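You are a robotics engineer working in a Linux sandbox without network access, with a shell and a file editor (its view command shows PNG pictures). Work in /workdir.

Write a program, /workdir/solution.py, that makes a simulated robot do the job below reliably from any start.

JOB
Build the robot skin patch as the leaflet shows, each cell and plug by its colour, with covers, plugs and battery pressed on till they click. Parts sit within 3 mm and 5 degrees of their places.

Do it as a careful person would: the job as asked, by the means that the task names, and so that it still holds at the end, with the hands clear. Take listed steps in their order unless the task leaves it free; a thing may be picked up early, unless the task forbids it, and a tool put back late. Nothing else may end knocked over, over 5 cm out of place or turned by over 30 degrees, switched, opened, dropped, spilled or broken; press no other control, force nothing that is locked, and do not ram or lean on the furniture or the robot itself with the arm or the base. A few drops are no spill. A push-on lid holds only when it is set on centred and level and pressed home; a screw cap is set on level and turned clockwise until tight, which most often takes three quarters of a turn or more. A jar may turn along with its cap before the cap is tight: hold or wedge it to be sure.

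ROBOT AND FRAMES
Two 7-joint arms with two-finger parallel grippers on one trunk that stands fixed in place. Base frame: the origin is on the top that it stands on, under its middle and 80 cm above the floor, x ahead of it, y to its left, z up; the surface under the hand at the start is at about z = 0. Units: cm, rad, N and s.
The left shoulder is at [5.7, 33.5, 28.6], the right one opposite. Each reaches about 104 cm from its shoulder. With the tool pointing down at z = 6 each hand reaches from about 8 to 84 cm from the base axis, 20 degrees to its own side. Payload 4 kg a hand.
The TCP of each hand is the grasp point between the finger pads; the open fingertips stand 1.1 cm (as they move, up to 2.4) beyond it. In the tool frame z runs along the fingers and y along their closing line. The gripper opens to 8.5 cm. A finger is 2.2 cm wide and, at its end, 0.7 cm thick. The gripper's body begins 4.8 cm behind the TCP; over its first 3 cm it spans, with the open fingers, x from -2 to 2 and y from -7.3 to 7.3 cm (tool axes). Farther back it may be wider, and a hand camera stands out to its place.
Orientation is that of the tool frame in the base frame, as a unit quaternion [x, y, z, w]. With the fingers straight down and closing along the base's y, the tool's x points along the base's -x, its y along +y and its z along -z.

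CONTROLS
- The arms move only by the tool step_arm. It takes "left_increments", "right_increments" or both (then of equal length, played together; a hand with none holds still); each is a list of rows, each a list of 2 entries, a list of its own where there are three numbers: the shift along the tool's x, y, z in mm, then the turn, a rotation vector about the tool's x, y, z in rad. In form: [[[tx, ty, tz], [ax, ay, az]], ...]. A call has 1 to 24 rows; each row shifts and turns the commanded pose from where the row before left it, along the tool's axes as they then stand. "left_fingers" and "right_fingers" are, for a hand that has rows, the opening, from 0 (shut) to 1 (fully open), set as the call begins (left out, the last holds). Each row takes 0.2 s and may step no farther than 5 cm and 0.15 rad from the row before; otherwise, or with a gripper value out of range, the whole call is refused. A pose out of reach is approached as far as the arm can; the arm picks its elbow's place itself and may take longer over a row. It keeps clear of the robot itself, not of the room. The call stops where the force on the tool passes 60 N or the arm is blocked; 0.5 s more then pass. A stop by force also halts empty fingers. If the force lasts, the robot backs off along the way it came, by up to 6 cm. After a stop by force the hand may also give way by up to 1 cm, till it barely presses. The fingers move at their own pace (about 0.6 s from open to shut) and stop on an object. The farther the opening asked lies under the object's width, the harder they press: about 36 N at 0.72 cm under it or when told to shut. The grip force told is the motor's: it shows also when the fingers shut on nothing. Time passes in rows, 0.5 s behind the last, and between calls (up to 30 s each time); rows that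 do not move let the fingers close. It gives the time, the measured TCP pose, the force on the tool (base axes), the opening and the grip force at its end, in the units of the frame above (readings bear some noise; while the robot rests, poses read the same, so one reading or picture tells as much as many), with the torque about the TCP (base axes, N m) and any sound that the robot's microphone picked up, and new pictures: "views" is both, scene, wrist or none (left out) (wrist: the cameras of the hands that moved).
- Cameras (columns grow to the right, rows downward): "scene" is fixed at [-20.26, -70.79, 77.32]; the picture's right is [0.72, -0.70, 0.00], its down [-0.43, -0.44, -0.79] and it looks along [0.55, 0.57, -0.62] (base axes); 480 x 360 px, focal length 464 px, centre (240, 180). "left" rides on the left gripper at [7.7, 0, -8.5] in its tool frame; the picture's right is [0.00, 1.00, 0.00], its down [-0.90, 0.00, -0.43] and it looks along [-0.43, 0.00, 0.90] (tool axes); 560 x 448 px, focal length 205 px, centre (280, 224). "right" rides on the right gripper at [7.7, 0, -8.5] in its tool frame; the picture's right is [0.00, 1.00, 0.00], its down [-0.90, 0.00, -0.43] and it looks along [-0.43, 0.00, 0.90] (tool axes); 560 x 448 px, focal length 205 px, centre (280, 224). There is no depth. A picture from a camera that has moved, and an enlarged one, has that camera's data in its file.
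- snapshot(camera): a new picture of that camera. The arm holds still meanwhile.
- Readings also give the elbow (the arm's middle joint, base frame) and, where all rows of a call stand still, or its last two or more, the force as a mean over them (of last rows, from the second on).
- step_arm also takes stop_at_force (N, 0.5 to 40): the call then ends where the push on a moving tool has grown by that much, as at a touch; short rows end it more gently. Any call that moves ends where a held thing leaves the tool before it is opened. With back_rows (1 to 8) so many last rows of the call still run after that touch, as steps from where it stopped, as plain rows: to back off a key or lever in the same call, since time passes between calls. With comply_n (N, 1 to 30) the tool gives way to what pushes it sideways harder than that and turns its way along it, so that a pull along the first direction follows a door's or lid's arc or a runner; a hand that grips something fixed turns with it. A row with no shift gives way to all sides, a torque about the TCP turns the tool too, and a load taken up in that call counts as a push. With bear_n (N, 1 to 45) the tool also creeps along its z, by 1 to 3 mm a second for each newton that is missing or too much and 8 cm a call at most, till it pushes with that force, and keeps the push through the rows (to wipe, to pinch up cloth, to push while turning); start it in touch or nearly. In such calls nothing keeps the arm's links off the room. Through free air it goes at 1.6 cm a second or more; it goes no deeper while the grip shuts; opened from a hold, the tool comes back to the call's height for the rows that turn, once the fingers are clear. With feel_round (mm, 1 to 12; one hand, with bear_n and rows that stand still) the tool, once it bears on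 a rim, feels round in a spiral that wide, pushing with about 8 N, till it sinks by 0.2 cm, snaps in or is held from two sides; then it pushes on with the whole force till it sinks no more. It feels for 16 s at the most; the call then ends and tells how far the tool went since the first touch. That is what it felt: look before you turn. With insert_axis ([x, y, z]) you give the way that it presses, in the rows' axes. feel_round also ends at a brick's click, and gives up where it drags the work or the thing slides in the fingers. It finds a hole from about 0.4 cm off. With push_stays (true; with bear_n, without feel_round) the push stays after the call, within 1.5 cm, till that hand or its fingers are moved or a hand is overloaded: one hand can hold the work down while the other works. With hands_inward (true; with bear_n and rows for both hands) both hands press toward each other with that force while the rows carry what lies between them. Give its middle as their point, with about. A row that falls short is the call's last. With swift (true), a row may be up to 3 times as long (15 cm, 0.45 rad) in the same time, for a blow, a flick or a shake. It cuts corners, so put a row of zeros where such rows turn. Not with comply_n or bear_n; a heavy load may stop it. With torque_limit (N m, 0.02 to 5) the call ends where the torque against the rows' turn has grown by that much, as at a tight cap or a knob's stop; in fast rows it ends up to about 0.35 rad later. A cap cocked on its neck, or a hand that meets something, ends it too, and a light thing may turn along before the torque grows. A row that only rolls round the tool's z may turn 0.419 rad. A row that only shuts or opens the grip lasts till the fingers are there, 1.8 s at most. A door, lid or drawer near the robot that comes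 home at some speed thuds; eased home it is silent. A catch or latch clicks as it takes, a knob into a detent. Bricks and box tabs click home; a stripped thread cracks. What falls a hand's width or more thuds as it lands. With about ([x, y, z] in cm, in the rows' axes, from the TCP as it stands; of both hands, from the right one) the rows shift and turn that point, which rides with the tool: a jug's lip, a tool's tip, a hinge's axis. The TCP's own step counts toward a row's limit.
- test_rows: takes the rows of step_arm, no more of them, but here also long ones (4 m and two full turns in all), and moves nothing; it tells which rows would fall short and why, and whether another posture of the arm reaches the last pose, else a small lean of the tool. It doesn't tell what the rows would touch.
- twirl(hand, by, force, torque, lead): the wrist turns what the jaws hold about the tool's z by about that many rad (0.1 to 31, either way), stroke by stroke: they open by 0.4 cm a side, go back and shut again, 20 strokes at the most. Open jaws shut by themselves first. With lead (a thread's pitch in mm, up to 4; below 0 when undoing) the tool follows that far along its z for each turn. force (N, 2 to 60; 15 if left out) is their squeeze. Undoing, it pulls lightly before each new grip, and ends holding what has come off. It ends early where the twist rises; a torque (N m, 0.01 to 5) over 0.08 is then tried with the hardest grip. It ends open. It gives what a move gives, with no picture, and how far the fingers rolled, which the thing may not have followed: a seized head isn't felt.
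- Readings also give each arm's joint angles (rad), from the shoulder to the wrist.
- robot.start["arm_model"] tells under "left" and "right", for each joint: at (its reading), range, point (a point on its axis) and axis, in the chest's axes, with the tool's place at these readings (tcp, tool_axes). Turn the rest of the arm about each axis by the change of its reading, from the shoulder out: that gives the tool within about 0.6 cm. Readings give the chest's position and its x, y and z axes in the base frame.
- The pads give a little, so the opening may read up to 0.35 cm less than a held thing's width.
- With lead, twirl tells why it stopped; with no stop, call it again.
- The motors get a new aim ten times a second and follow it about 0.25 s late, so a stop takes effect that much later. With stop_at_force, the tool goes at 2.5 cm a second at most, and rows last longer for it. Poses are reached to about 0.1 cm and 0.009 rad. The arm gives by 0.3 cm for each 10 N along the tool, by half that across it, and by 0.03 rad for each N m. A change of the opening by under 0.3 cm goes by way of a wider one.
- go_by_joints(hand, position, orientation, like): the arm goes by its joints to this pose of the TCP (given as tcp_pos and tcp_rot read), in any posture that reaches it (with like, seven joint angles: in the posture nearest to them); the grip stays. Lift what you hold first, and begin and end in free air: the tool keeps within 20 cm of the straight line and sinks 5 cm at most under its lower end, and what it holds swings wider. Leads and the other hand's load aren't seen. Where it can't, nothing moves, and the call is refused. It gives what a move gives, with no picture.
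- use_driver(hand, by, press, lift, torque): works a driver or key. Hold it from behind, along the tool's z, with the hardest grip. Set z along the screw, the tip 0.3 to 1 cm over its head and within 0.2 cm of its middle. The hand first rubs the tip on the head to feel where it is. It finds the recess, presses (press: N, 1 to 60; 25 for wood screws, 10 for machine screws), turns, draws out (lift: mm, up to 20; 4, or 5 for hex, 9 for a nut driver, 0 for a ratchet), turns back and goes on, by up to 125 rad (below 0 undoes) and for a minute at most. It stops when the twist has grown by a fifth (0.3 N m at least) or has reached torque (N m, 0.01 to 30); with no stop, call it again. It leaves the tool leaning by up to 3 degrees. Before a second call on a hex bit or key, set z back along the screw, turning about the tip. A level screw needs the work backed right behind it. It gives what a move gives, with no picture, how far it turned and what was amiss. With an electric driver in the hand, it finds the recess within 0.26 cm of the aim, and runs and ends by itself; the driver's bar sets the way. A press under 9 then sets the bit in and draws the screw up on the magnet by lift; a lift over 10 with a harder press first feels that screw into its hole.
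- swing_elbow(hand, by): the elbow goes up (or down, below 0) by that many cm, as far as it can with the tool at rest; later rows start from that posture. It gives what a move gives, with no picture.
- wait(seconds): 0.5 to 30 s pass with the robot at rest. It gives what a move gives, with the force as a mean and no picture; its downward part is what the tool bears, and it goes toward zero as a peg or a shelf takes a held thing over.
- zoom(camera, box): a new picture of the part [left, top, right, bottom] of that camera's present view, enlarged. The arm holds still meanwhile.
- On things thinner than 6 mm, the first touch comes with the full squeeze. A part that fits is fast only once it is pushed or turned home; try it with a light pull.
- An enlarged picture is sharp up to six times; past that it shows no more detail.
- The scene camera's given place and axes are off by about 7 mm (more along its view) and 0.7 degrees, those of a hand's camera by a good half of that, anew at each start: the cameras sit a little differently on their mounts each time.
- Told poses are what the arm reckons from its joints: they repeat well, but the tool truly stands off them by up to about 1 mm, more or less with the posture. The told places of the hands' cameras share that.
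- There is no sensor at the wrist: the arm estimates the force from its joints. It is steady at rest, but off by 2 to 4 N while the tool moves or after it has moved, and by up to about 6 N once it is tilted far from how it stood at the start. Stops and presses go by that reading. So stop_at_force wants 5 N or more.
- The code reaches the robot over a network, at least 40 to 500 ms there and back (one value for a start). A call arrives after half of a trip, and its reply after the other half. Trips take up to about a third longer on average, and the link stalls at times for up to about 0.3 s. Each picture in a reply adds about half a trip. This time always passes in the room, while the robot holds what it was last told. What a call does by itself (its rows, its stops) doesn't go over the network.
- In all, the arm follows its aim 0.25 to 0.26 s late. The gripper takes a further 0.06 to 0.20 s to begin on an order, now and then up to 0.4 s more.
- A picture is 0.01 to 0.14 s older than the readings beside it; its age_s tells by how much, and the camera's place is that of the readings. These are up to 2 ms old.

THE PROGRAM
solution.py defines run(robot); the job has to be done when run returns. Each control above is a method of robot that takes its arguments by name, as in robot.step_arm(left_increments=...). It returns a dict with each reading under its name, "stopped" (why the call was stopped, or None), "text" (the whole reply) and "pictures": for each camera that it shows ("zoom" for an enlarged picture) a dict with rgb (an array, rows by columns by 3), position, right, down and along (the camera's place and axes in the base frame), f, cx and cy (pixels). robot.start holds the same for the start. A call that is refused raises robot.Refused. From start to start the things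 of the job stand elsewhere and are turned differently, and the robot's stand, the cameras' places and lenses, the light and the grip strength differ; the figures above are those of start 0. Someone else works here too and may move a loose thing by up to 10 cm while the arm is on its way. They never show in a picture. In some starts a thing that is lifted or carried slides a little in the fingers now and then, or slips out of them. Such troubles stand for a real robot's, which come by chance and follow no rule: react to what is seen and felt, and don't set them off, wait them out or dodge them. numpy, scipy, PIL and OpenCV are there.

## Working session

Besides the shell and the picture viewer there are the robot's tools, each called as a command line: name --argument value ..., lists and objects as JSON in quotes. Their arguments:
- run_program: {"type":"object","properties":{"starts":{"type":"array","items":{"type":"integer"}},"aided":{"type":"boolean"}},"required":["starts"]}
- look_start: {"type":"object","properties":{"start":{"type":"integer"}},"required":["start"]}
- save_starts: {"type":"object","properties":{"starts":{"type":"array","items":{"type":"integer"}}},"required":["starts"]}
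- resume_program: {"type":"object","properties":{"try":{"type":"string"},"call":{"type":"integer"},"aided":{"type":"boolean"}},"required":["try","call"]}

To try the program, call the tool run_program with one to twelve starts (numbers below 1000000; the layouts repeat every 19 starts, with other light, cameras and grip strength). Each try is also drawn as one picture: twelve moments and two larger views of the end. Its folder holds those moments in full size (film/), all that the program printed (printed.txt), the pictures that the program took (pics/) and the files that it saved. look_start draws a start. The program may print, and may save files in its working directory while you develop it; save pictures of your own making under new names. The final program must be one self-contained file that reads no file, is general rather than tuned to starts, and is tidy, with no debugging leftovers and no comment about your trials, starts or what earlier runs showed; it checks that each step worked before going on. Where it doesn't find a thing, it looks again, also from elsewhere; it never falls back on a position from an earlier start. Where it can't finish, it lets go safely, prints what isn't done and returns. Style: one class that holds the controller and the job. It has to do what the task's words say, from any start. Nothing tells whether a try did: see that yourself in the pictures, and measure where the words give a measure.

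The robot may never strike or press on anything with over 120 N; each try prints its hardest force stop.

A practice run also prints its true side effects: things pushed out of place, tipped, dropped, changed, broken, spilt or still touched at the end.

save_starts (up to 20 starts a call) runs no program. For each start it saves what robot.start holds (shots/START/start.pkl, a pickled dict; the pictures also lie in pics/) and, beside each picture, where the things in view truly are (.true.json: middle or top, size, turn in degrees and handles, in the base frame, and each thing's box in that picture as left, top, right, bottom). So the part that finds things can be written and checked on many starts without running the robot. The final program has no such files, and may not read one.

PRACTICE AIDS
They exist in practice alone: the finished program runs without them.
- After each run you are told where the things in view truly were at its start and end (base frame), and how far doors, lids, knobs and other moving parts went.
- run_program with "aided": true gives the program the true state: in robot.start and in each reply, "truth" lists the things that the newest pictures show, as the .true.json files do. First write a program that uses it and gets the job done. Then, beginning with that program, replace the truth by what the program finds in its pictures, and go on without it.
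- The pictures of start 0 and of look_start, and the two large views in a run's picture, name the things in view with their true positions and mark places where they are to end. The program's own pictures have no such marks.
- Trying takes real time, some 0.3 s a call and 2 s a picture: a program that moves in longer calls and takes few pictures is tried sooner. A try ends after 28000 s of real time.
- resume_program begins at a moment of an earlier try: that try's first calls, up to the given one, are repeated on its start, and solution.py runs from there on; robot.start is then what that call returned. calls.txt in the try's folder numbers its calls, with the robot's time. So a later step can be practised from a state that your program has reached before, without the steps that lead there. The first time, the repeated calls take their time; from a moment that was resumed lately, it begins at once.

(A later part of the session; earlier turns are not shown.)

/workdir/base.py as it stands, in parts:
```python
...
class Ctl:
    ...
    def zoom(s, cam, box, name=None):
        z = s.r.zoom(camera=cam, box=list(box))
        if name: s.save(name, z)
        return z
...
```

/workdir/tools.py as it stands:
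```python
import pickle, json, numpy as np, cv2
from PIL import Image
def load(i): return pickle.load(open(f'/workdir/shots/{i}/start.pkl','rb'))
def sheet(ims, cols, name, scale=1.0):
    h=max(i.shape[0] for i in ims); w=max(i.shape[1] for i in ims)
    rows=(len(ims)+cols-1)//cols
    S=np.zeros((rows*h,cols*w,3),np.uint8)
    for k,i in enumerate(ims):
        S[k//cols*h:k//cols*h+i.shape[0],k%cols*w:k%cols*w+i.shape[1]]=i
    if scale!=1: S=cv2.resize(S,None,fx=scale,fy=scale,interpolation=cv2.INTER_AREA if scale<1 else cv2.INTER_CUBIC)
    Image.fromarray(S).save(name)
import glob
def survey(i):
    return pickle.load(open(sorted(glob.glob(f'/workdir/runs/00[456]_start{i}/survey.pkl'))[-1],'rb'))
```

View /workdir/tmp/a.png

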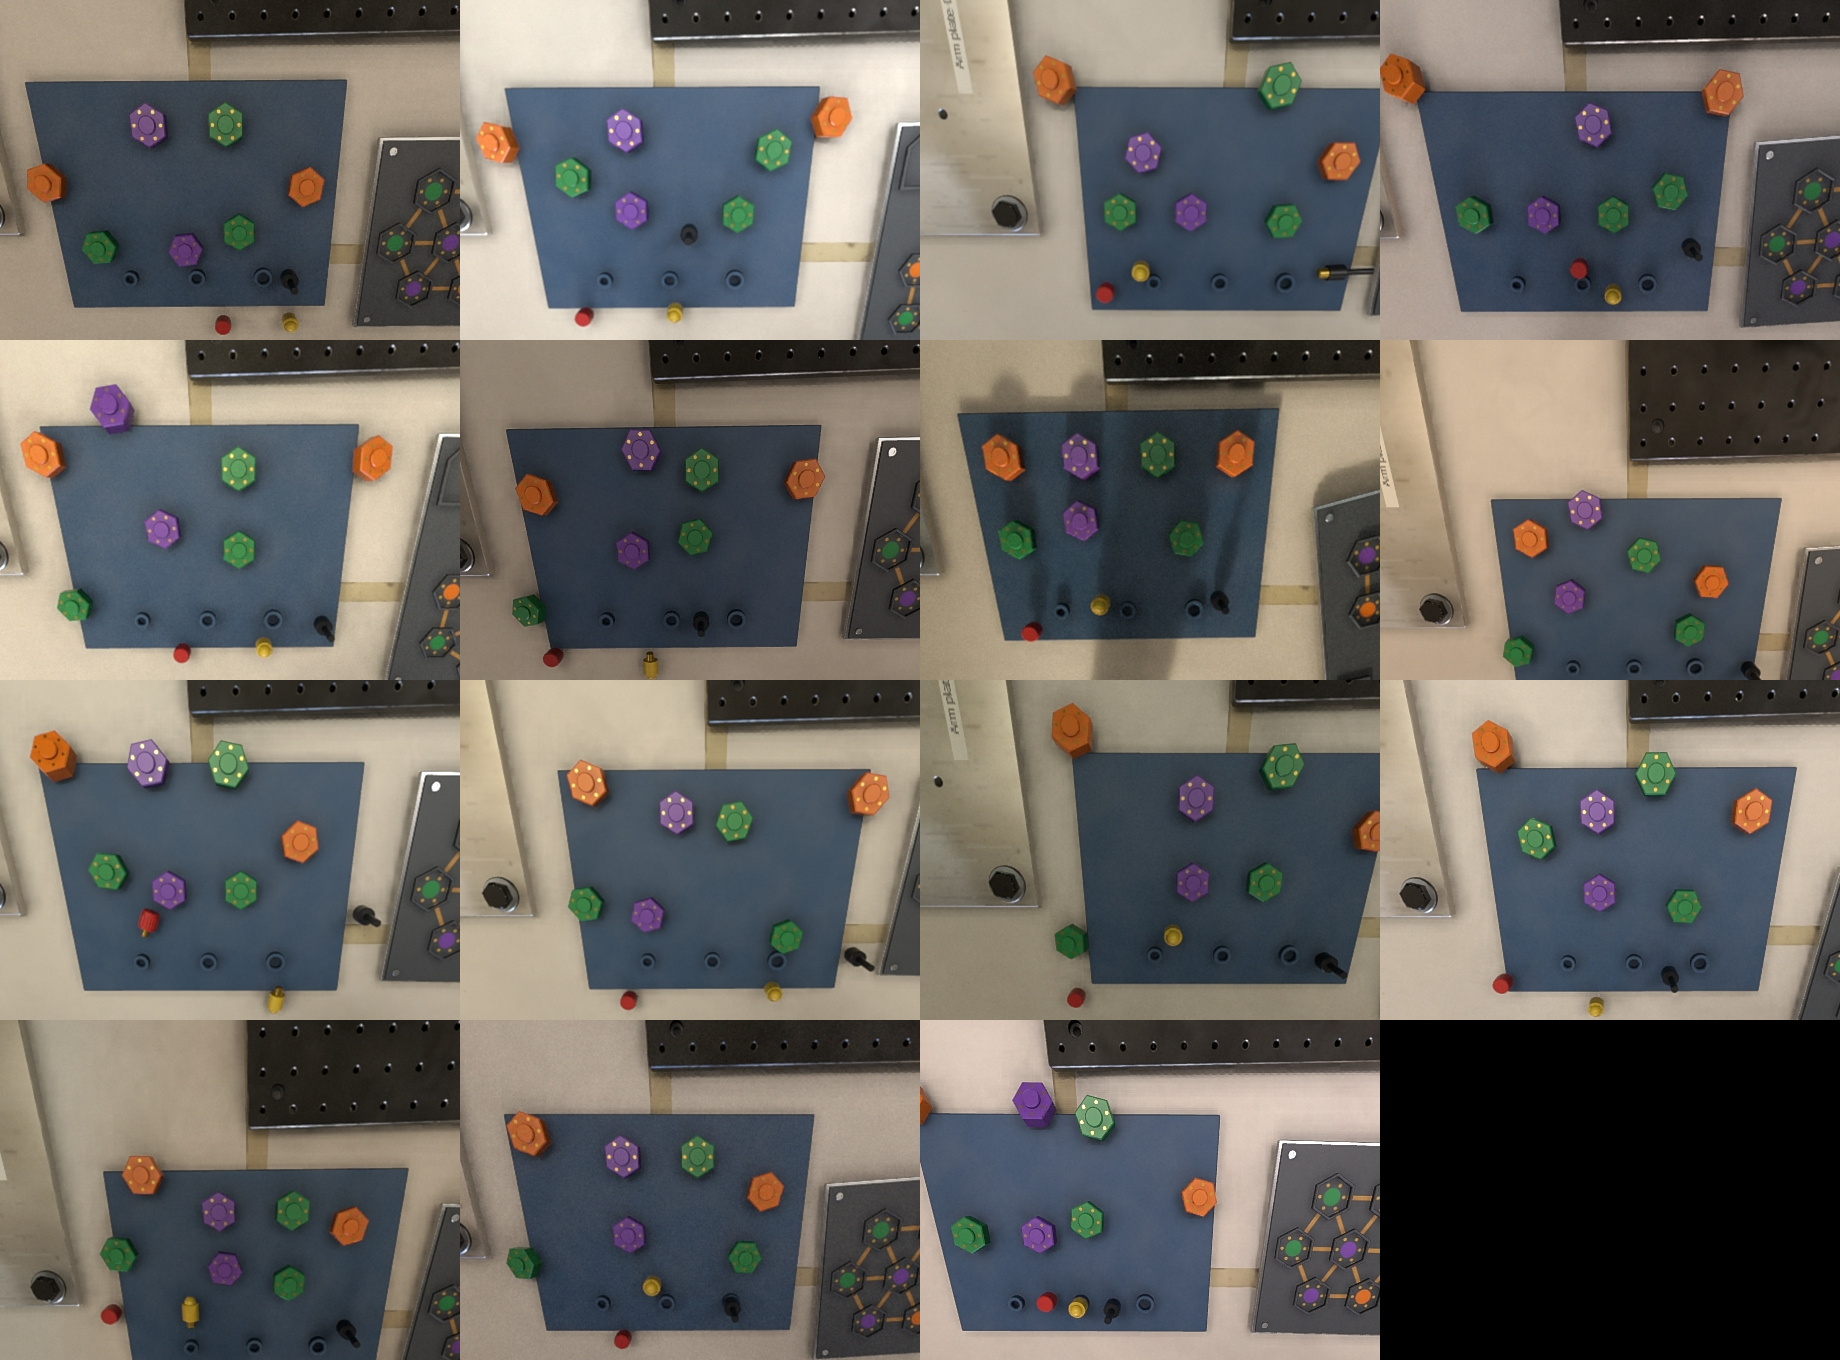

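View /workdir/tmp/b.png

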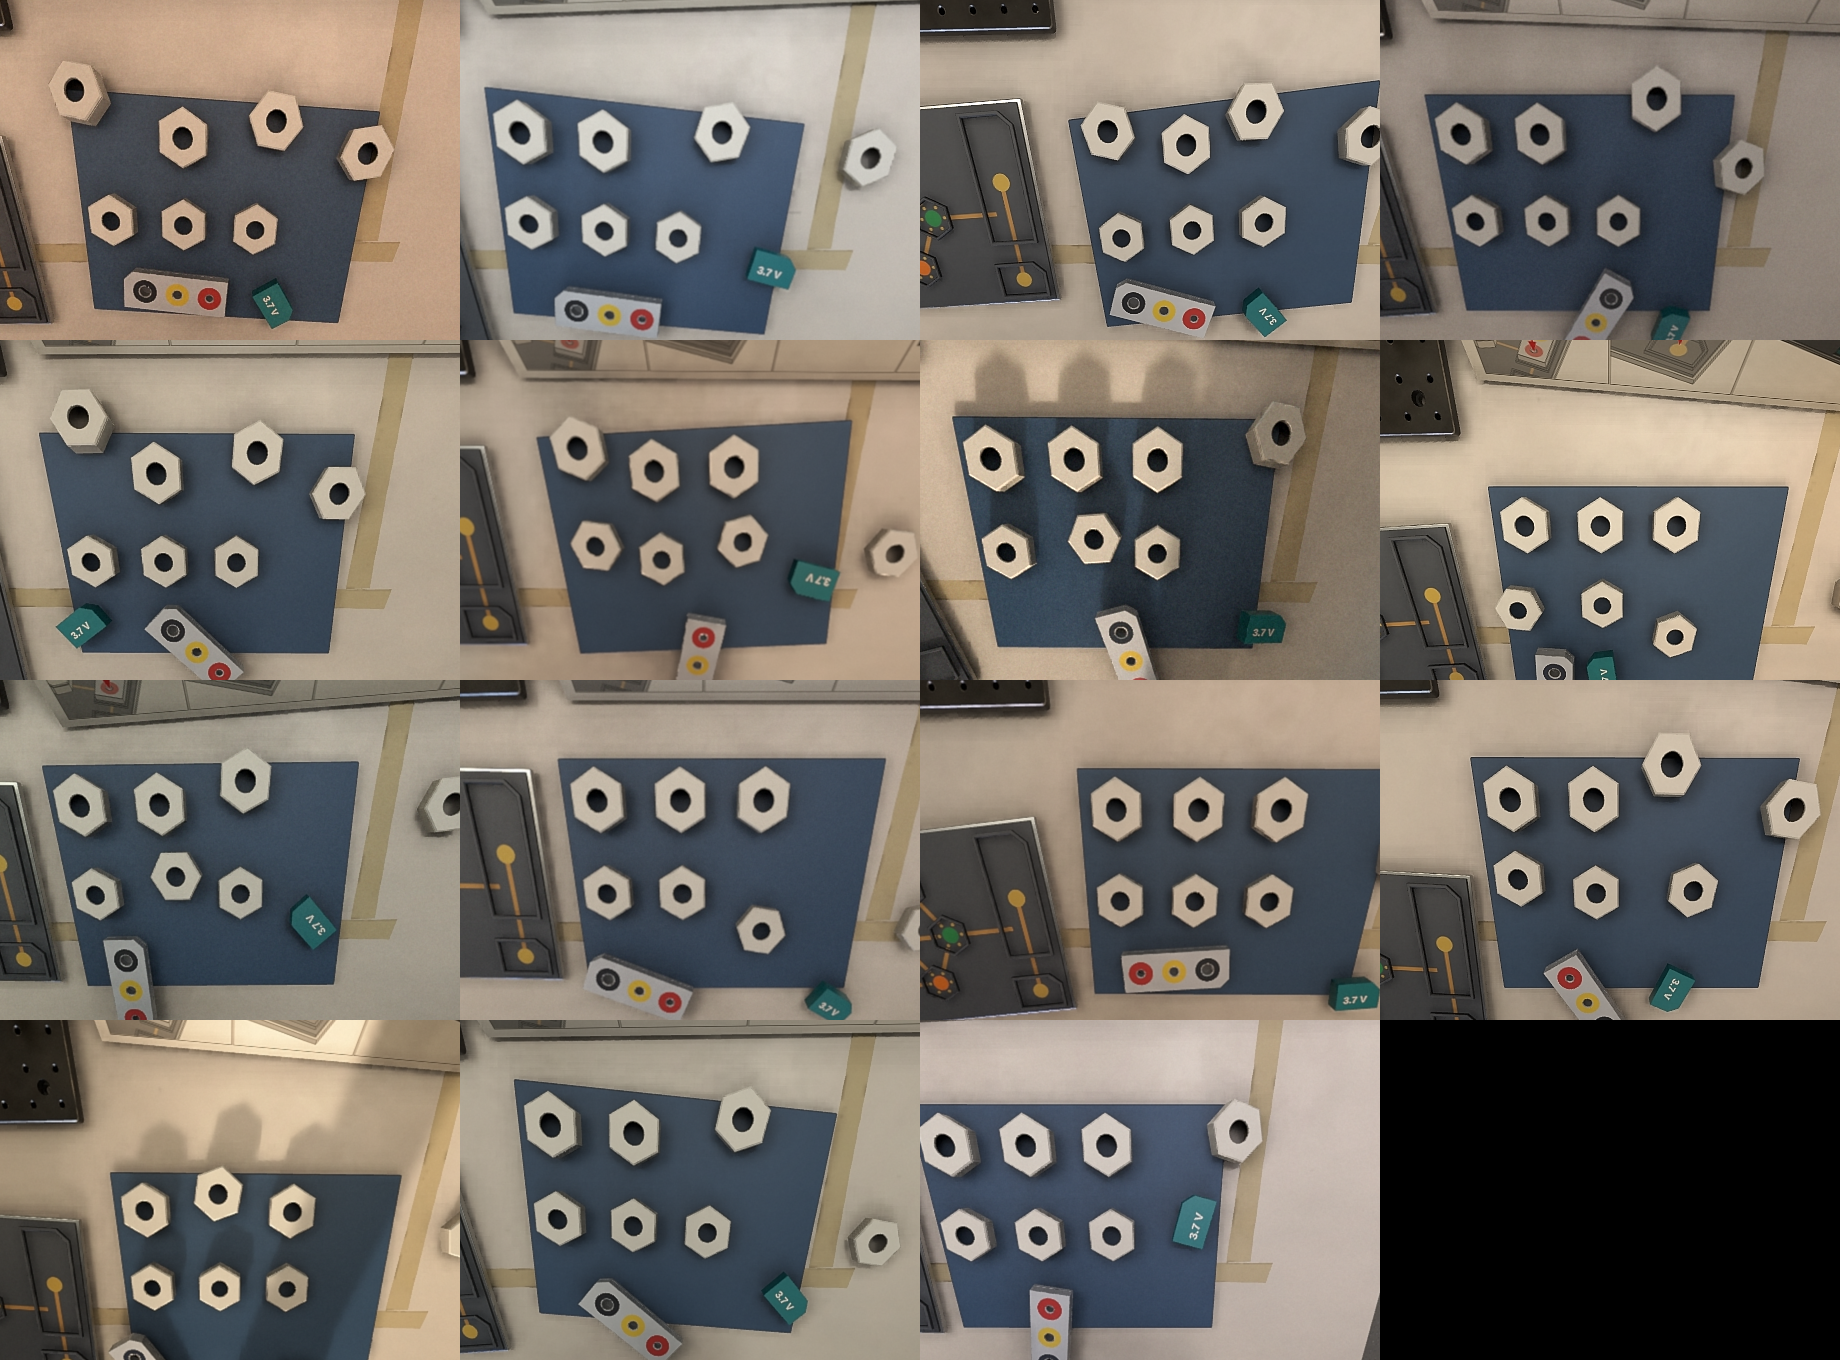

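```bash
cd /workdir; cat >> tools.py <<'E'
def proj(pic, P):
    d = np.asarray(P, float) - pic['position']
    z = d @ pic['along']
    return np.stack([pic['cx'] + pic['f'] * (d @ pic['right']) / z, pic['cy'] + pic['f'] * (d @ pic['down']) / z], -1)
def ortho(pic, c, yaw, z, w, h, k, grid=1):
    X, Y = np.meshgrid((np.arange(int(w*k))+.5)/k - w/2, h/2-(np.arange(int(h*k))+.5)/k)
    P = np.stack([c[0]+np.cos(yaw)*X-np.sin(yaw)*Y, c[1]+np.sin(yaw)*X+np.cos(yaw)*Y, np.full_like(X,z)],-1)
    uv = (proj(pic,P)-.5).astype(np.float32)
    im = cv2.remap(pic['rgb'], uv[...,0], uv[...,1], cv2.INTER_CUBIC)
    if grid:
        for x in np.arange(-int(w/2),int(w/2)+1,grid):
            for y in np.arange(-int(h/2),int(h/2)+1,grid):
                cv2.circle(im,(int((x+w/2)*k),int((h/2-y)*k)),1 if x and y else 2,(0,255,255),-1)
    return im
def loadpic(path):
    p = {k:(np.array(v) if isinstance(v,list) else v) for k,v in json.load(open(path+'.json')).items()}
    p['rgb'] = np.array(Image.open(path+'.png').convert('RGB'))
    return p
E
python3 -c "
from tools import *
s=survey(0)
ims=[ortho(l['pic'],(28.1,2.6),-np.pi/2,1.5,27,21,36) for l in s['log'] if l['tag']=='cal']
sheet([np.clip(ims[i]*1.6,0,255).astype('uint8') for i in (0,2)],2,'tmp/a.png')
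"
```

```text
(no output)
```

View /workdir/tmp/a.png

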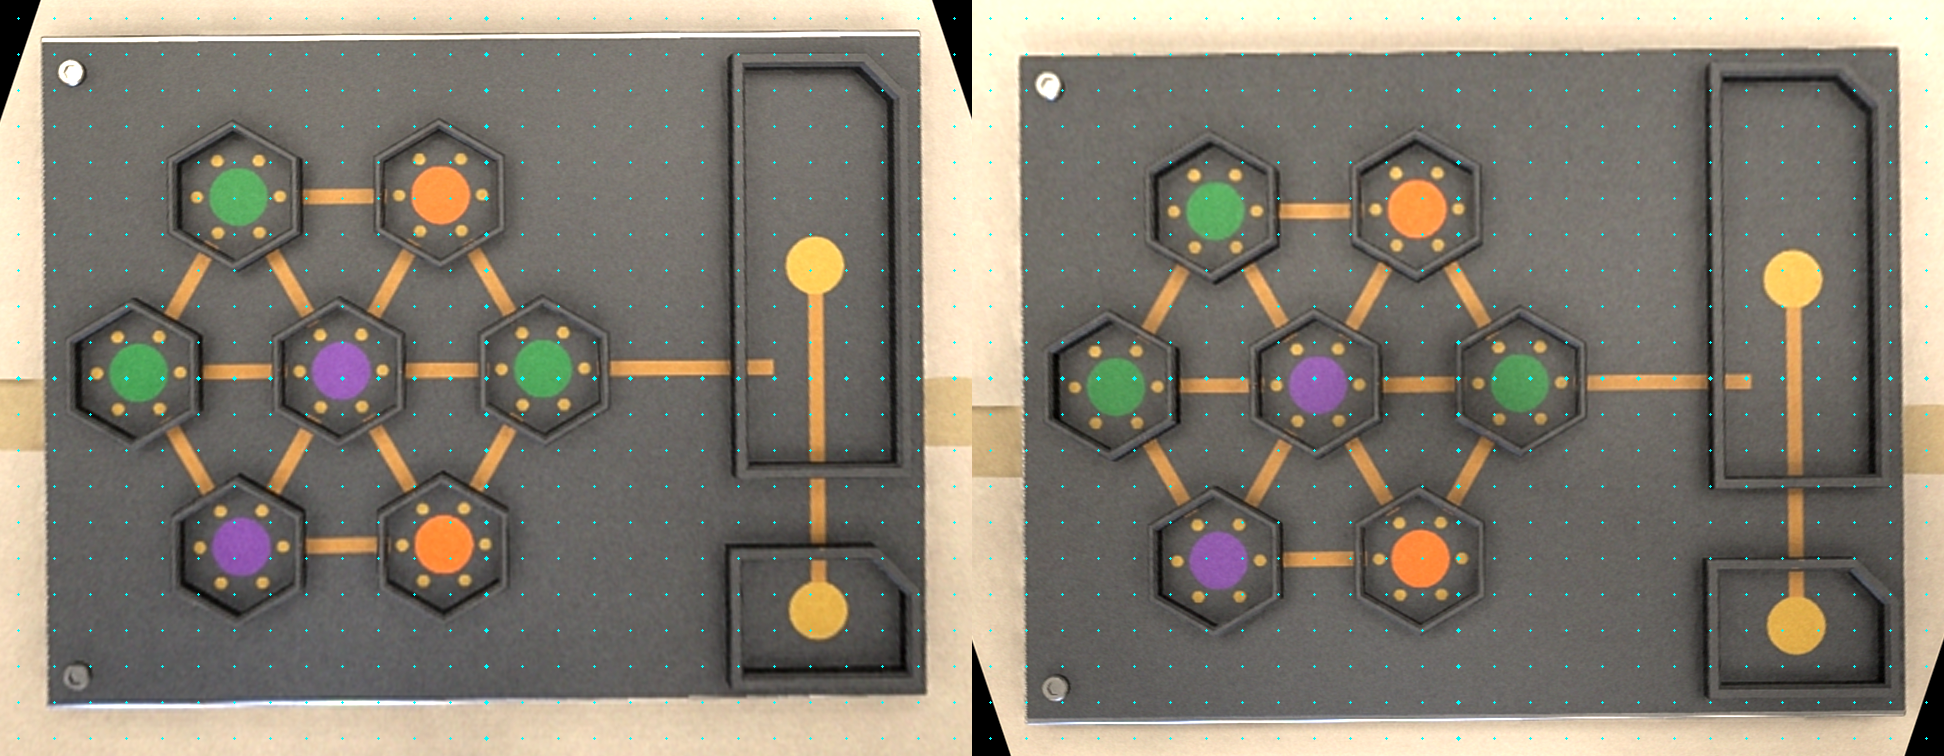

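```bash
cd /workdir; cat > ba0.py <<'E'
from tools import *
from scipy.optimize import least_squares
from scipy.spatial.transform import Rotation as Rot
G=np.array([[-4,0]]+[[-4+5.6*np.cos(a),5.6*np.sin(a)] for a in np.arange(6)*np.pi/3]+[[9.2,2.8],[9.2,-6.8]])
def place(G,x,y,a,z):
    return np.c_[x+np.cos(a)*G[:,0]-np.sin(a)*G[:,1], y+np.sin(a)*G[:,0]+np.cos(a)*G[:,1], np.full(len(G),z)]
data=[]
for i in [i for i in range(19) if i not in (2,3,5,10)]:
    s=survey(i); car=[t for t in s['truth'] if t['name']=='skin carrier'][0]
    x,y,_=car['centre']; a=np.radians(car['yaw']); obs=[]; cols=[]
    for l in s['log']:
        if l['tag']!='cal': continue
        pic=l['pic']; P=place(G,x,y,a,1.5); uv=[]
        for p in P:
            c=p[:2].copy(); ok=True
            for it,rad in enumerate((1.3,0.95,0.93,0.93)):
                im=ortho(pic,c,0,1.5,3,3,40,0).astype(float); ch=im.max(-1)-im.min(-1)
                X,Y=np.meshgrid((np.arange(120)+.5)/40-1.5,1.5-(np.arange(120)+.5)/40); r=np.hypot(X,Y)
                top=np.percentile(ch[r<0.9],70); w=np.clip((ch/top-0.35)/0.3,0,1)*(r<rad)
                if top<15 or w.sum()<1: ok=False;break
                c+= [ (w*X).sum()/w.sum(), (w*Y).sum()/w.sum()]
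            ar=w.sum()/1600 if ok else 0
            uv.append(proj(pic,[*c,1.5]) if 1.8<ar<2.35 else [np.nan,np.nan])
            if len(obs)==0: cols.append('RGB'[im[r<.5].mean(0).argmax()])
        obs.append((l['hand'],{k:v for k,v in pic.items() if k!='rgb'},np.array(uv)))
    data.append((i,[x,y,a],obs))
    def res(q):
        out=[]
        for h,pic,uv in obs:
            d=q[4:10] if h=='left' else q[10:16]
            R=np.array([pic['right'],pic['down'],pic['along']]).T
            Rc=R@Rot.from_rotvec(d[3:]).as_matrix(); pc=pic['position']+R@d[:3]
            Q=(place(G,*q[:4])-pc)@Rc
            out.append(np.nan_to_num((Q[:,:2]/Q[:,2:]*pic['f']+[pic['cx'],pic['cy']]-uv)*Q[:,2:]/pic['f']*10).ravel())
        return np.concatenate(out)
    r=least_squares(res,np.r_[x,y,a,1.5,np.zeros(12)],loss='soft_l1',f_scale=0.3)
    e=r.fun.reshape(8,9,2)
    print(i,''.join(cols),'dxy',np.round(r.x[:2]-[x,y],2),'z',round(r.x[3],2),'L',np.round(r.x[4:7],2),np.round(np.degrees(r.x[7:10]),1),'R',np.round(r.x[10:13],2),np.round(np.degrees(r.x[13:]),1),'rms mm',round(np.sqrt((e**2).mean()),2),'within',round(np.sqrt(((e-e.mean(1,keepdims=True))**2).mean()),2), 'n',sum(np.isfinite(o[2][:,0]).sum() for o in obs))
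# free pose per view: geometry and lens
V=[(pic,uv,p0) for i,p0,obs in data for h,pic,uv in obs if np.isfinite(uv).all()]
import itertools
def pnp(Gm,fs,k1):
    out=[]
    for pic,uv,p0 in V:
        n=(uv-[pic['cx'],pic['cy']])/pic['f']/fs; n=n*(1+k1*(n**2).sum(1,keepdims=True))
        ok,rv,t=cv2.solvePnP(np.c_[Gm,np.zeros(9)],n,np.eye(3),None)
        Q=Rot.from_rotvec(rv.ravel()).apply(np.c_[Gm,np.zeros(9)])+t.ravel()
        out.append(((Q[:,:2]/Q[:,2:]-n)*pic['f']*fs).ravel())
    return np.concatenate(out)
def f(q):
    Gm=G.copy(); Gm[7:]=q[:4].reshape(2,2); return pnp(Gm,q[4],q[5])
r=least_squares(f,np.r_[G[7:].ravel(),1,0],diff_step=None,x_scale=1,loss='soft_l1',f_scale=.2,jac='3-point')
print(np.round(r.x,4),np.sqrt((r.fun**2).mean()),len(V))
E
python3 ba0.py
```

```text
0 BGRGGBRRR dxy [0.08 0.03] z 15.18 L [  0.12   6.16 -12.26] [ 0.2  0.7 -2.5] R [ -0.32   5.69 -12.86] [-1.3  0.8 -2.3] rms mm 0.81 within 0.25 n 72
1 BGRGGBRRR dxy [0.06 0.02] z 15.62 L [ -0.22   6.34 -13.2 ] [-0.2 -0.7  1.4] R [  0.35   6.03 -12.17] [ 0.8 -0.3  1.3] rms mm 0.46 within 0.17 n 72
4 BGRGGBRRR dxy [ 0.07 -0.11] z 11.19 L [ 0.11  4.16 -8.68] [ 0.  -1.6  4.2] R [-0.24  4.63 -9.29] [ 0.5 -1.8  4.1] rms mm 0.55 within 0.19 n 72
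6 BGRGGBRRR dxy [-0.02 -0.1 ] z -1.23 L [ 0.35 -1.25  2.12] [0.1 0.2 0.1] R [ 0.24 -0.9   1.46] [ 0.4 -0.1  0.3] rms mm 0.61 within 0.18 n 72
7 BGRGGBRRR dxy [-0.07  0.02] z 22.86 L [ -0.2    8.98 -19.57] [-0.4  1.8 -3.7] R [  0.08   9.31 -19.67] [ 0.6  2.  -3.9] rms mm 0.91 within 0.23 n 72
8 BGRGGBRRR dxy [0.07 0.12] z 20.97 L [  0.1    8.43 -18.03] [-0.7 -1.4  1. ] R [ -0.39   7.93 -18.3 ] [-0.5  0.2  0.9] rms mm 0.67 within 0.25 n 72
9 BGRGGBRRR dxy [0.05 0.03] z -25.78 L [ -0.03 -11.71  24.4 ] [-0.4  0.4  1.1] R [  0.64 -11.11  25.54] [ 0.7 -1.1  0.3] rms mm 0.41 within 0.25 n 71
11 BGRGGBRRR dxy [-0.03 -0.04] z -27.76 L [ -0.18 -11.97  25.74] [ 1.8 -0.1  1.2] R [  0.1  -12.87  26.11] [-1.  -0.6  0.5] rms mm 0.67 within 0.24 n 72
12 BGRGGBRRR dxy [0.1  0.01] z -13.73 L [ 0.11 -6.7  14.33] [-0.5  0.5 -3.9] R [ 0.27 -6.52 13.28] [-1.1  0.7 -3.4] rms mm 0.49 within 0.24 n 72
13 BGRGGBRRR dxy [-0.01 -0.02] z -9.47 L [-0.08 -4.5   9.29] [-0.2  1.3 -3. ] R [-0.4  -4.53 10.66] [-0.6  1.  -3.3] rms mm 0.46 within 0.18 n 72
14 BGRGGBRRR dxy [ 0.08 -0.01] z 5.6 L [ 0.25  2.38 -2.83] [-0.1 -2.4  4.7] R [-0.01  1.54 -3.23] [ 0.2 -1.9  4.7] rms mm 0.85 within 0.3 n 69
15 BGRGGBRRR dxy [0.02 0.08] z -8.88 L [-0.01 -4.32  9.55] [ 0.3  0.9 -1.8] R [ 0.15 -4.26 10.14] [-0.2  0.9 -1.8] rms mm 0.46 within 0.14 n 72
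16 BGRGGBRRR dxy [-0.08 -0.1 ] z -23.11 L [ -0.13 -10.71  22.91] [-0.1  0.5 -0.5] R [  0.3  -10.21  21.38] [-0.1 -0.  -1.4] rms mm 0.32 within 0.15 n 72
17 BGRGGBRRR dxy [-0.03 -0.01] z 0.45 L [-0.23 -0.39 -0.04] [ 0.   1.3 -1.8] R [ 0.01 -0.51  0.75] [ 0.4  0.7 -1.9] rms mm 0.88 within 0.17 n 72
18 BGRGGBRRR dxy [ 0.13 -0.05] z -12.61 L [-0.17 -6.05 11.91] [-0.1  0.8 -0.6] R [-0.23 -5.96 12.49] [-0.6 -0.  -0.9] rms mm 0.69 within 0.21 n 72
[ 9.2042e+00  2.7725e+00  9.2064e+00 -6.7691e+00  1.0004e+00 -5.0000e-04] 0.07107008453278608 117
```

```bash
cd /workdir; cat > kin0.py <<'E'
from tools import *
from scipy.spatial.transform import Rotation as Rot
np.set_printoptions(precision=3,suppress=True)
for i in (0,):
  s=load(i)
  for h in ('left','right'):
    m=s['arm_model'][h]; P=np.array(m['point']+[m['tcp']]); A=np.array(m['axis']); T=np.array(m['tool_axes']).T
    for k in range(7):
        R=Rot.from_rotvec(-m['at'][k]*A[k]); P[k+1:]=P[k]+R.apply(P[k+1:]-P[k]); 
        if k<6: A[k+1:]=R.apply(A[k+1:])
        T=R.as_matrix()@T
    print(h); print(np.c_[P[:7],A]); print(P[7]); print(T)
# told mount
for i in (0,1,4):
  s=survey(i)
  for h in ('left','right'):
    M=[]
    for l in s['log']:
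        if l['hand']==h:
            p=l['pic']; R=Rot.from_quat(l['move'][h+'_tcp_rot']); C=Rot.from_matrix(np.array([p['right'],p['down'],p['along']]).T)
            M.append(np.r_[R.inv().apply(p['position']-l['move'][h+'_tcp_pos']),(R.inv()*C).as_rotvec()])
    print(i,h,np.mean(M,0),np.std(M,0))
E
python3 kin0.py; python3 -c "
from tools import *
im=load(10)['pictures']['scene']['rgb'][0:130,270:430]
im2=load(5)['pictures']['scene']['rgb'][60:190,290:450]
im3=load(18)['pictures']['scene']['rgb']
sheet([im,im2],2,'tmp/a.png',4)"
```

```text
left
[[  6.     33.    -12.83    0.      0.     -1.   ]
 [  6.     33.532   0.      0.      1.      0.   ]
 [  6.002  34.169  21.04    0.      0.      1.   ]
 [  6.     33.532  42.078   0.      1.     -0.   ]
 [  6.002  32.904  62.921   0.      0.      1.   ]
 [  6.001  32.885  73.509   0.      1.     -0.   ]
 [  5.995  32.872  90.249  -0.      0.      1.   ]]
[  5.992  32.879 104.459]
[[-1.  0. -0.]
 [-0. -1.  0.]
 [-0.  0.  1.]]
right
[[  6.    -33.    -12.83    0.      0.      1.   ]
 [  5.998 -33.541   0.     -0.      1.      0.   ]
 [  5.995 -34.178  21.039   0.      0.     -1.   ]
 [  5.997 -33.543  42.075  -0.      1.      0.   ]
 [  5.99  -32.899  62.918  -0.      0.     -1.   ]
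 [  5.992 -32.89   73.515   0.      1.      0.   ]
 [  5.996 -32.87   90.265  -0.      0.     -1.   ]]
[  5.995 -32.874 104.465]
[[-1. -0.  0.]
 [ 0. -1. -0.]
 [ 0. -0.  1.]]
0 left [ 7.734  0.009 -8.484 -0.35  -0.35   1.542] [0.047 0.065 0.022 0.002 0.003 0.001]
0 right [ 7.759 -0.015 -8.367 -0.347 -0.35   1.542] [0.071 0.097 0.02  0.001 0.002 0.001]
1 left [ 7.675  0.04  -8.471 -0.348 -0.35   1.543] [0.067 0.019 0.008 0.001 0.001 0.001]
1 right [ 7.705  0.042 -8.384 -0.349 -0.348  1.542] [0.082 0.058 0.013 0.002 0.001 0.001]
4 left [ 7.674  0.041 -8.488 -0.349 -0.349  1.544] [0.056 0.037 0.022 0.001 0.001 0.   ]
4 right [ 7.731  0.053 -8.373 -0.349 -0.35   1.544] [0.112 0.065 0.004 0.001 0.001 0.   ]
```

View /workdir/tmp/a.png

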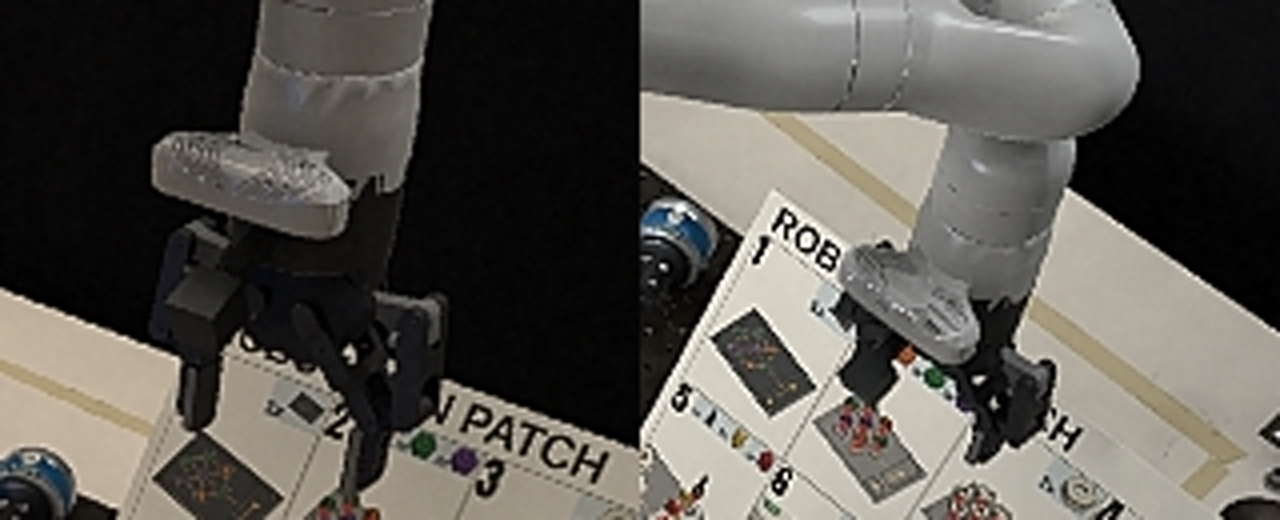

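```bash
mkdir -p /workdir/src; cd /workdir; cat > src/a_geom.py <<'E'
from types import SimpleNamespace as Record

import cv2
import numpy as np
from scipy.ndimage import gaussian_filter1d
from scipy.optimize import least_squares
from scipy.spatial.transform import Rotation

UP = np.array([0.0, 0.0, 1.0])


# ---------------------------------------------------------------- poses (4 x 4, cm)

def pose(xyz=(0, 0, 0), turn=(0, 0, 0)):
    """A pose from a place and a rotation vector."""
    T = np.eye(4)
    T[:3, :3] = cv2.Rodrigues(np.array(turn, float))[0]
    T[:3, 3] = xyz
    return T


def spin(angle):
    return pose(turn=(0, 0, angle))


def lean(angle):
    return pose(turn=(0, angle, 0))


def shifted(T, by):
    return pose(by) @ T


def inv(T):
    out = np.eye(4)
    out[:3, :3] = T[:3, :3].T
    out[:3, 3] = -T[:3, :3].T @ T[:3, 3]
    return out


def apply(T, points):
    return np.asarray(points, float) @ T[:3, :3].T + T[:3, 3]


def turn_of(T):
    return Rotation.from_matrix(T[:3, :3]).as_rotvec()


def gap(A, B):
    """Distance and angle between two poses."""
    return np.linalg.norm(A[:3, 3] - B[:3, 3]), np.linalg.norm(turn_of(inv(A) @ B))


def unit(v):
    v = np.asarray(v, float)
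    return v / np.maximum(np.linalg.norm(v, axis=-1, keepdims=True), 1e-9)


def wrap(angle):
    return (angle + np.pi) % (2 * np.pi) - np.pi


def tool_down(xyz, heading, tilt=0.0):
    """The tool pointing down with its camera toward heading; a positive tilt lowers the camera."""
    return pose(xyz) @ spin(heading) @ lean(tilt) @ pose(turn=(np.pi, 0, 0))


# ---------------------------------------------------------------- shapes

def ngon(radius, n=40, phase=0.0):
    a = phase + 2 * np.pi * np.arange(n) / n
    return radius * np.c_[np.cos(a), np.sin(a)]


def hexagon(across):
    """A hexagon with flats that face along x."""
    return ngon(across / np.sqrt(3), 6, np.pi / 6)


def keyed(width, length, cut):
    """A rectangle with its (+x, +y) corner cut off."""
    x, y = width / 2, length / 2
    return np.array([[-x, -y], [x, -y], [x, y - cut], [x - cut, y], [-x, y]])


def rectangle(width, length):
    return np.array([[-1, -1], [1, -1], [1, 1], [-1, 1]]) * [width / 2, length / 2]


def at_height(outline, z):
    return np.c_[outline, np.full(len(outline), z)]


def edge_samples(starts, ends, side1, side2, smooth, spacing):
    """Rows of point, direction, the two faces' normals and whether the edge shows only as an outline."""
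    rows = []
    for a, b, n1, n2 in zip(starts, ends, side1, side2):
        count = max(1, int(np.linalg.norm(b - a) / spacing))
        points = a + ((np.arange(count) + 0.5) / count)[:, None] * (b - a)
        rows.append(np.c_[points, np.tile(np.r_[unit(b - a), n1, n2, smooth], (count, 1))])
    return np.vstack(rows)


def mark(outline, z, spacing=0.15):
    """The edge of a flat mark on an upward face."""
    ring = at_height(outline, z)
    ups = np.tile(UP, (len(ring), 1))
    return edge_samples(ring, np.roll(ring, -1, 0), ups, ups, 0, spacing)


def solid(*rings, spacing=0.15, dome=None):
    """A convex solid from (outline, height) rings, bottom first; rings from index dome on are rounded."""
    rings = [at_height(outline, z) for outline, z in rings]
    n = len(rings[0])
    bands = [unit(np.cross(np.roll(a, -1, 0) - a, b - a)) for a, b in zip(rings, rings[1:])]
    faces = [np.tile(-UP, (n, 1))] + bands + [np.tile(UP, (n, 1))]
    edges = [edge_samples(ring, np.roll(ring, -1, 0), faces[k], faces[k + 1], dome is not None and k >= dome, spacing)
             for k, ring in enumerate(rings)]
    edges += [edge_samples(a, b, band, np.roll(band, 1, 0), n > 8, spacing)
              for a, b, band in zip(rings, rings[1:], bands) if np.linalg.norm(b[0] - a[0]) > spacing]
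    normals = np.vstack([-UP] + bands + [UP])
    anchors = np.vstack([rings[0][0]] + rings[:-1] + [rings[-1][0]])
    corners = np.vstack(rings)
    middle = (corners.min(0) + corners.max(0)) / 2
    return Record(edges=np.vstack(edges), normals=normals, offsets=(normals * anchors).sum(1), corners=corners,
                  middle=middle, radius=np.linalg.norm(corners - middle, axis=1).max())


def shape(solids, marks=()):
    return Record(solids=solids, edges=np.vstack([s.edges for s in solids] + list(marks)))


def moved_edges(edges, T):
    out = edges.copy()
    out[:, :12] = (edges[:, :12].reshape(-1, 4, 3) @ T[:3, :3].T).reshape(-1, 12)
    out[:, :3] += T[:3, 3]
    return out


def hidden(points, eye, blockers, margin):
    """Which points have one of the blockers, (pose, solids) pairs grown by margin, between them and the eye."""
    out = np.zeros(len(points), bool)
    for T, solids in blockers:
        back = inv(T)
        P, E = apply(back, points), apply(back, eye)
        ways = unit(E - P)
        for s in solids:
            near = np.flatnonzero(~out & (np.linalg.norm(np.cross(s.middle - P, ways), axis=1) < s.radius + 2 * abs(margin)))
            depth = s.offsets + margin - P[near] @ s.normals.T
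            rate = (E - P[near]) @ s.normals.T
            t = depth / np.where(np.abs(rate) < 1e-9, 1e-9, rate)
            enter = np.where(rate < 0, t, 0).max(1, initial=0)
            leave = np.where(rate >= 0, t, 1).min(1, initial=1)
            out[near[enter < leave]] = True
    return out
E
cat > src/b_view.py <<'E'


# ---------------------------------------------------------------- pictures

def project(view, points):
    q = apply(view.back, points)
    return view.centre + view.f * q[..., :2] / np.maximum(q[..., 2:], 1e-3)


def on_level(view, pixels, z):
    """Where the rays through these pixels meet the height z."""
    pixels = np.asarray(pixels, float)
    rays = np.concatenate([(pixels - view.centre) / view.f, np.ones(pixels.shape[:-1] + (1,))], -1) @ view.pose[:3, :3].T
    return view.eye + rays * (z - view.eye[2]) / np.minimum(rays[..., 2:], -1e-3)


def sample(image, pixels):
    grid = (pixels - 0.5).astype(np.float32)
    return cv2.remap(image, grid[..., 0], grid[..., 1], cv2.INTER_LINEAR, borderMode=cv2.BORDER_REPLICATE)


def inside(view, pixels, border=3):
    return ((pixels > border) & (pixels < np.array(view.rgb.shape[1::-1]) - border)).all(-1)


def scan_edges(view, model, T, reach, blockers):
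    """Looks across each visible edge of the model for the picture's edges, up to reach cm away."""
    edges = moved_edges(model.edges, T)
    sight = unit(view.eye - edges[:, :3])
    facing1, facing2 = (edges[:, 6:9] * sight).sum(1) > 0, (edges[:, 9:12] * sight).sum(1) > 0
    shown = np.where(edges[:, 12] > 0, facing1 != facing2, facing1 | facing2)
    shown &= inside(view, project(view, edges[:, :3])) & (np.abs((edges[:, 3:6] * sight).sum(1)) < 0.97)
    index = np.flatnonzero(shown)
    P = edges[index, :3]
    index = index[~(hidden(P, view.eye, [(T, model.solids)], -0.01) | hidden(P, view.eye, view.hand + blockers, 0.08))]
    if len(index) < 8:
        return None
    P, along = edges[index, :3], edges[index, 3:6]
    pixels = project(view, P)
    along = unit(project(view, P + 0.01 * along) - pixels)
    across = along[:, ::-1] * [1, -1]
    scale = view.f / np.median(apply(view.back, P)[:, 2])
    half = int(reach * scale) + 4
    steps = np.arange(-half, half + 1.0)
    lines = pixels[:, None] + steps[None, :, None] * across[:, None]
    stride = max(1.0, 0.03 * scale)
    profile = sum(sample(view.tones, lines + k * stride * along[:, None]) for k in (-1, 0, 1)) / 3
    slope = np.linalg.norm(gaussian_filter1d(profile, 1.0, axis=1, order=1), axis=2)
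    before, here, after = slope[:, :-2], slope[:, 1:-1], slope[:, 2:]
    peaks = np.where((here > before) & (here >= after), here, 0)
    offsets = steps[1:-1] + 0.5 * (before - after) / np.minimum(before - 2 * here + after, -1e-9)
    best = np.argsort(-peaks, axis=1)[:, :6]
    strength = np.take_along_axis(peaks, best, 1)
    floor = 3.5 * np.percentile(slope, 30) + 0.002
    weights = strength ** 2 / (strength ** 2 + floor ** 2) * (0.5 + 0.5 * strength / (strength + 5 * floor))
    places = (pixels * across).sum(1)[:, None] + np.take_along_axis(np.clip(offsets, -half, half), best, 1)
    return Record(view=view, index=index, points=model.edges[index, :3], across=across, places=places,
                  weights=weights, scale=scale)


def misses(scan, T):
    """How far, in cm, each found edge lies from the model's edge at pose T."""
    return (scan.places - (project(scan.view, apply(T, scan.points)) * scan.across).sum(1)[:, None]) / scan.scale


def support(scans, T):
    """The share of the model's visible edges that the pictures confirm."""
    return np.mean([(s.weights * np.exp(-0.5 * (misses(s, T) / (0.01 + 0.6 / s.scale)) ** 2)).max(1).mean() for s in scans])


def settle(scans, T, widths, prior, stiffness):
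    """Moves the pose onto the found edges, matching them within ever smaller widths."""
    for width in widths:
        H = np.zeros((6, 6))
        g = np.zeros(6)
        for s in scans:
            sigma = max(width, 0.006 + 0.45 / s.scale)
            miss = misses(s, T)
            share = s.weights * np.exp(-0.5 * (miss / sigma) ** 2)
            share /= share.sum(1, keepdims=True) + 0.15
            P = apply(T, s.points)
            q = apply(s.view.back, P)
            slope = np.c_[s.across, -(s.across * q[:, :2]).sum(1) / q[:, 2]] * (s.view.f / s.scale / q[:, 2:])
            slope = slope @ s.view.back[:3, :3]
            J = np.c_[slope, np.cross(P - T[:3, 3], slope)] / (3 * sigma)
            H += J.T @ (J * share.sum(1)[:, None])
            g += J.T @ (share * miss).sum(1) / (3 * sigma)
        off = np.r_[prior[:3, 3] - T[:3, 3], cv2.Rodrigues(prior[:3, :3] @ T[:3, :3].T)[0].ravel()]
        step = np.linalg.solve(H + stiffness, g + stiffness @ off)
        T = pose(T[:3, 3] + step[:3], step[3:]) @ pose(-T[:3, 3]) @ T
    return T


def leeway(shift, turn, axes=np.eye(4)):
    """How firmly a fit keeps to its prior: the spreads of place and turn along the given axes."""
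    R = np.kron(np.eye(2), axes[:3, :3])
    return R @ np.diag(1 / np.r_[np.ones(3) * shift, np.ones(3) * turn] ** 2) @ R.T


def fit(views, model, T, reach, stiffness, blockers=(), prior=None):
    """The model's pose near T that best fits the pictures' edges, and how well it does."""
    prior = T if prior is None else prior
    for span in (reach, reach / 2.5, reach / 6):
        scans = [s for s in (scan_edges(v, model, T, 1.5 * span + 0.05, list(blockers)) for v in views) if s]
        if not scans:
            return T, 0.0
        T = settle(scans, T, np.geomspace(span / 2, span / 10, 6), prior, stiffness)
    T = settle(scans, T, [0] * 4, prior, stiffness)
    return T, support(scans, T)
E
cat > src/exp1.py <<'E'
import pickle
def mat(rep,h):
    T=np.eye(4); T[:3,:3]=Rotation.from_quat(rep[h+'_tcp_rot']).as_matrix(); T[:3,3]=rep[h+'_tcp_pos']; return T
def ik(h,T):
    S=np.array([6,33 if h=='left' else -33,28.58]); L1,L2,L3=42.08,31.43,30.95
    w=T[:3,3]-L3*T[:3,2]-S; d=np.linalg.norm(w)
    a4=np.arccos(np.clip((d*d-L1*L1-L2*L2)/(2*L1*L2),-1,1)); a1=np.arctan2(w[1],w[0])
    a2=np.arccos(w[2]/d)-np.arctan2(L2*np.sin(a4),L1+L2*np.cos(a4))
    R=(inv(spin(a1)@lean(a2+a4))@T@spin(np.pi))[:3,:3]
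    a5,a6,a7=Rotation.from_matrix(R).as_euler('ZYZ')
    s=1 if h=='left' else -1
    return np.array([-s*a1,a2,0,a4,s*a5,a6,s*a7])
class X:
    def __init__(s,r): s.r=r; s.last=r.start; s.log=[]
    def jump(s,h,T,like=None):
        q=ik(h,T) if like is None else like
        t=s.last['t']
        s.last=s.r.go_by_joints(hand=h,position=T[:3,3].tolist(),orientation=Rotation.from_matrix(T[:3,:3]).as_quat().tolist(),like=list(map(float,q)))
        print('jump',h,round(s.last['t']-t,1),np.round(gap(mat(s.last,h),T),3),np.round(s.last[h+'_joint angles']-q,2),file=s.f)
    def go(s,h,T,zeros=1,**kw):
        A=mat(s.last,h); d,a=gap(A,T); n=int(max(1,np.ceil(d/4),np.ceil(a/.13))); rv=turn_of(inv(A)@T); rows=[]
        for k in range(n):
            R=(A@pose(turn=rv*k/n))[:3,:3]; rows.append([(R.T@(T[:3,3]-A[:3,3])/n*10).tolist(),(rv/n).tolist()])
        rows+=[[[0,0,0],[0,0,0]]]*zeros
        s.last=s.r.step_arm(**{h+'_increments':rows},**kw)
        print('go',h,round(d,2),np.round(mat(s.last,h)[:3,3]-T[:3,3],2),np.round(turn_of(mat(s.last,h)@inv(T)),3),s.last['stopped'],file=s.f)
    def wait(s,t=.5): s.last=s.r.wait(seconds=t)
    def shot(s,h,P=None,k=6,tag=''):
        if P is None: box=[120,0,440,256] if k==1.75 else [0,0,560,448]
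        else:
            q=apply(inv(mat(s.last,h)@pose([7.7,0,-8.45],[-.349,-.349,1.543])),P); u=280+205*q[0]/q[2]; v=224+205*q[1]/q[2]
            w,hh=560/k,448/k; l=min(max(u-w/2,0),560-w); t=min(max(v-hh/2,0),448-hh); box=[l,t,l+w,t+hh]
        pic=s.r.zoom(camera=h,box=box)['pictures']['zoom']
        s.log.append(dict(hand=h,tag=tag,pic=pic,move={k:v for k,v in s.last.items() if k not in('pictures','truth')}))
def run(robot):
    x=X(robot); x.f=open('log.txt','w'); pi=np.pi
    x.jump('right',tool_down([32,-40,30],-2.0)); x.jump('left',tool_down([32,40,30],2.0))
    r=robot.snapshot(camera='left'); print(list(r.keys()),file=x.f); print(list(x.last.keys()),file=x.f)
    C=np.array([28.1,2.6,1.5])
    for h in ('left','right'):
        q=None
        for k,hd in enumerate((0.,-1.,1.,2.,-2.)):
            T=tool_down(C+[0,0,16],0); q0=ik(h,T); sg=1 if h=='left' else -1
            if k: 
                q=np.array(x.last[h+'_joint angles']); T=mat(x.last,h)@spin(sg*(hd-q[6])); q[6]=hd
                x.jump(h,T,q)
            else: x.jump(h,T@spin(sg*(hd-q0[6])))
            for j in range(3 if k==0 else 1):
                x.wait(); print('  wait',x.last[h+'_tcp_pos'],x.last[h+'_tcp_rot'],x.last[h+'_joint angles'],file=x.f)
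            x.shot(h,None,1.75,'cal')
        for T in (tool_down(C+[0,0,11],q0[0]*-sg,0.4),tool_down(C+[0,0,13],q0[0]*-sg+1.5,-0.3)):
            x.jump(h,T); x.wait(); x.shot(h,None,1.75,'cal2')
        x.jump(h,tool_down([32,40*sg,30],2.0*sg))
    # close-ups
    def round_(h,tag,P,k,poses):
        for hd,tilt,dist in poses:
            T=tool_down([0,0,0],hd,tilt); T[:3,3]=np.array(P)-T[:3,:3]@[2.5,0,dist]
            if ik(h,T)[3]>2.5 or ik(h,T)[3]<.1: print('skip',tag,hd,file=x.f); continue
            x.jump(h,shifted(T,[0,0,6])); x.go(h,T); x.wait(); x.shot(h,P,k,tag)
            for t2,P2,k2 in more.get(tag,[]): x.shot(h,P2,k2,t2)
            x.go(h,shifted(T,[0,0,6]))
    more={'black':[('yellow',[19.3,23,1.5],5),('red',[19,30.3,1.5],5),('ring',[24,25.5,1],6)],'hub':[('battery',[21.5,-34,1.5],4)]}
    round_('left','cell',[38.4,29.1,1.6],5,[(0,0,7),(1.6,0.3,8),(-1.9,0.3,8)])
    round_('left','black',[24.2,22.5,3],4,[(0,0.5,10),(-1.5,0.1,11),(-.6,0,10)])
    x.jump('left',tool_down([32,40,30],2.0))
    round_('right','cover',[37.3,-26.6,1.6],4,[(0,0,7),(1.6,0.3,8),(-1.9,0.3,8)])
    round_('right','hub',[22.7,-24.7,1.6],2.5,[(0,0.45,10),(0.9,0.3,11),(0.3,0.1,13)])
    # the gripper seen by the other hand
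    x.jump('right',tool_down([36,-12,16],-1.57))
    x.jump('left',tool_down([36,12,22],1.57,0.9))
    for hd in (-1.57,0.):
        x.jump('right',tool_down([36,-12,16],hd))
        for f in (1,.2):
            x.go('right',mat(x.last,'right'),zeros=4,right_fingers=f); x.shot('left',[36,-12,21],2.2,'grip'); x.shot('right',None,1,'own')
    pickle.dump(x.log,open('exp1.pkl','wb')); x.f.close()
E
cat src/a_geom.py src/exp1.py > solution.py
```

```text
(no output)
```

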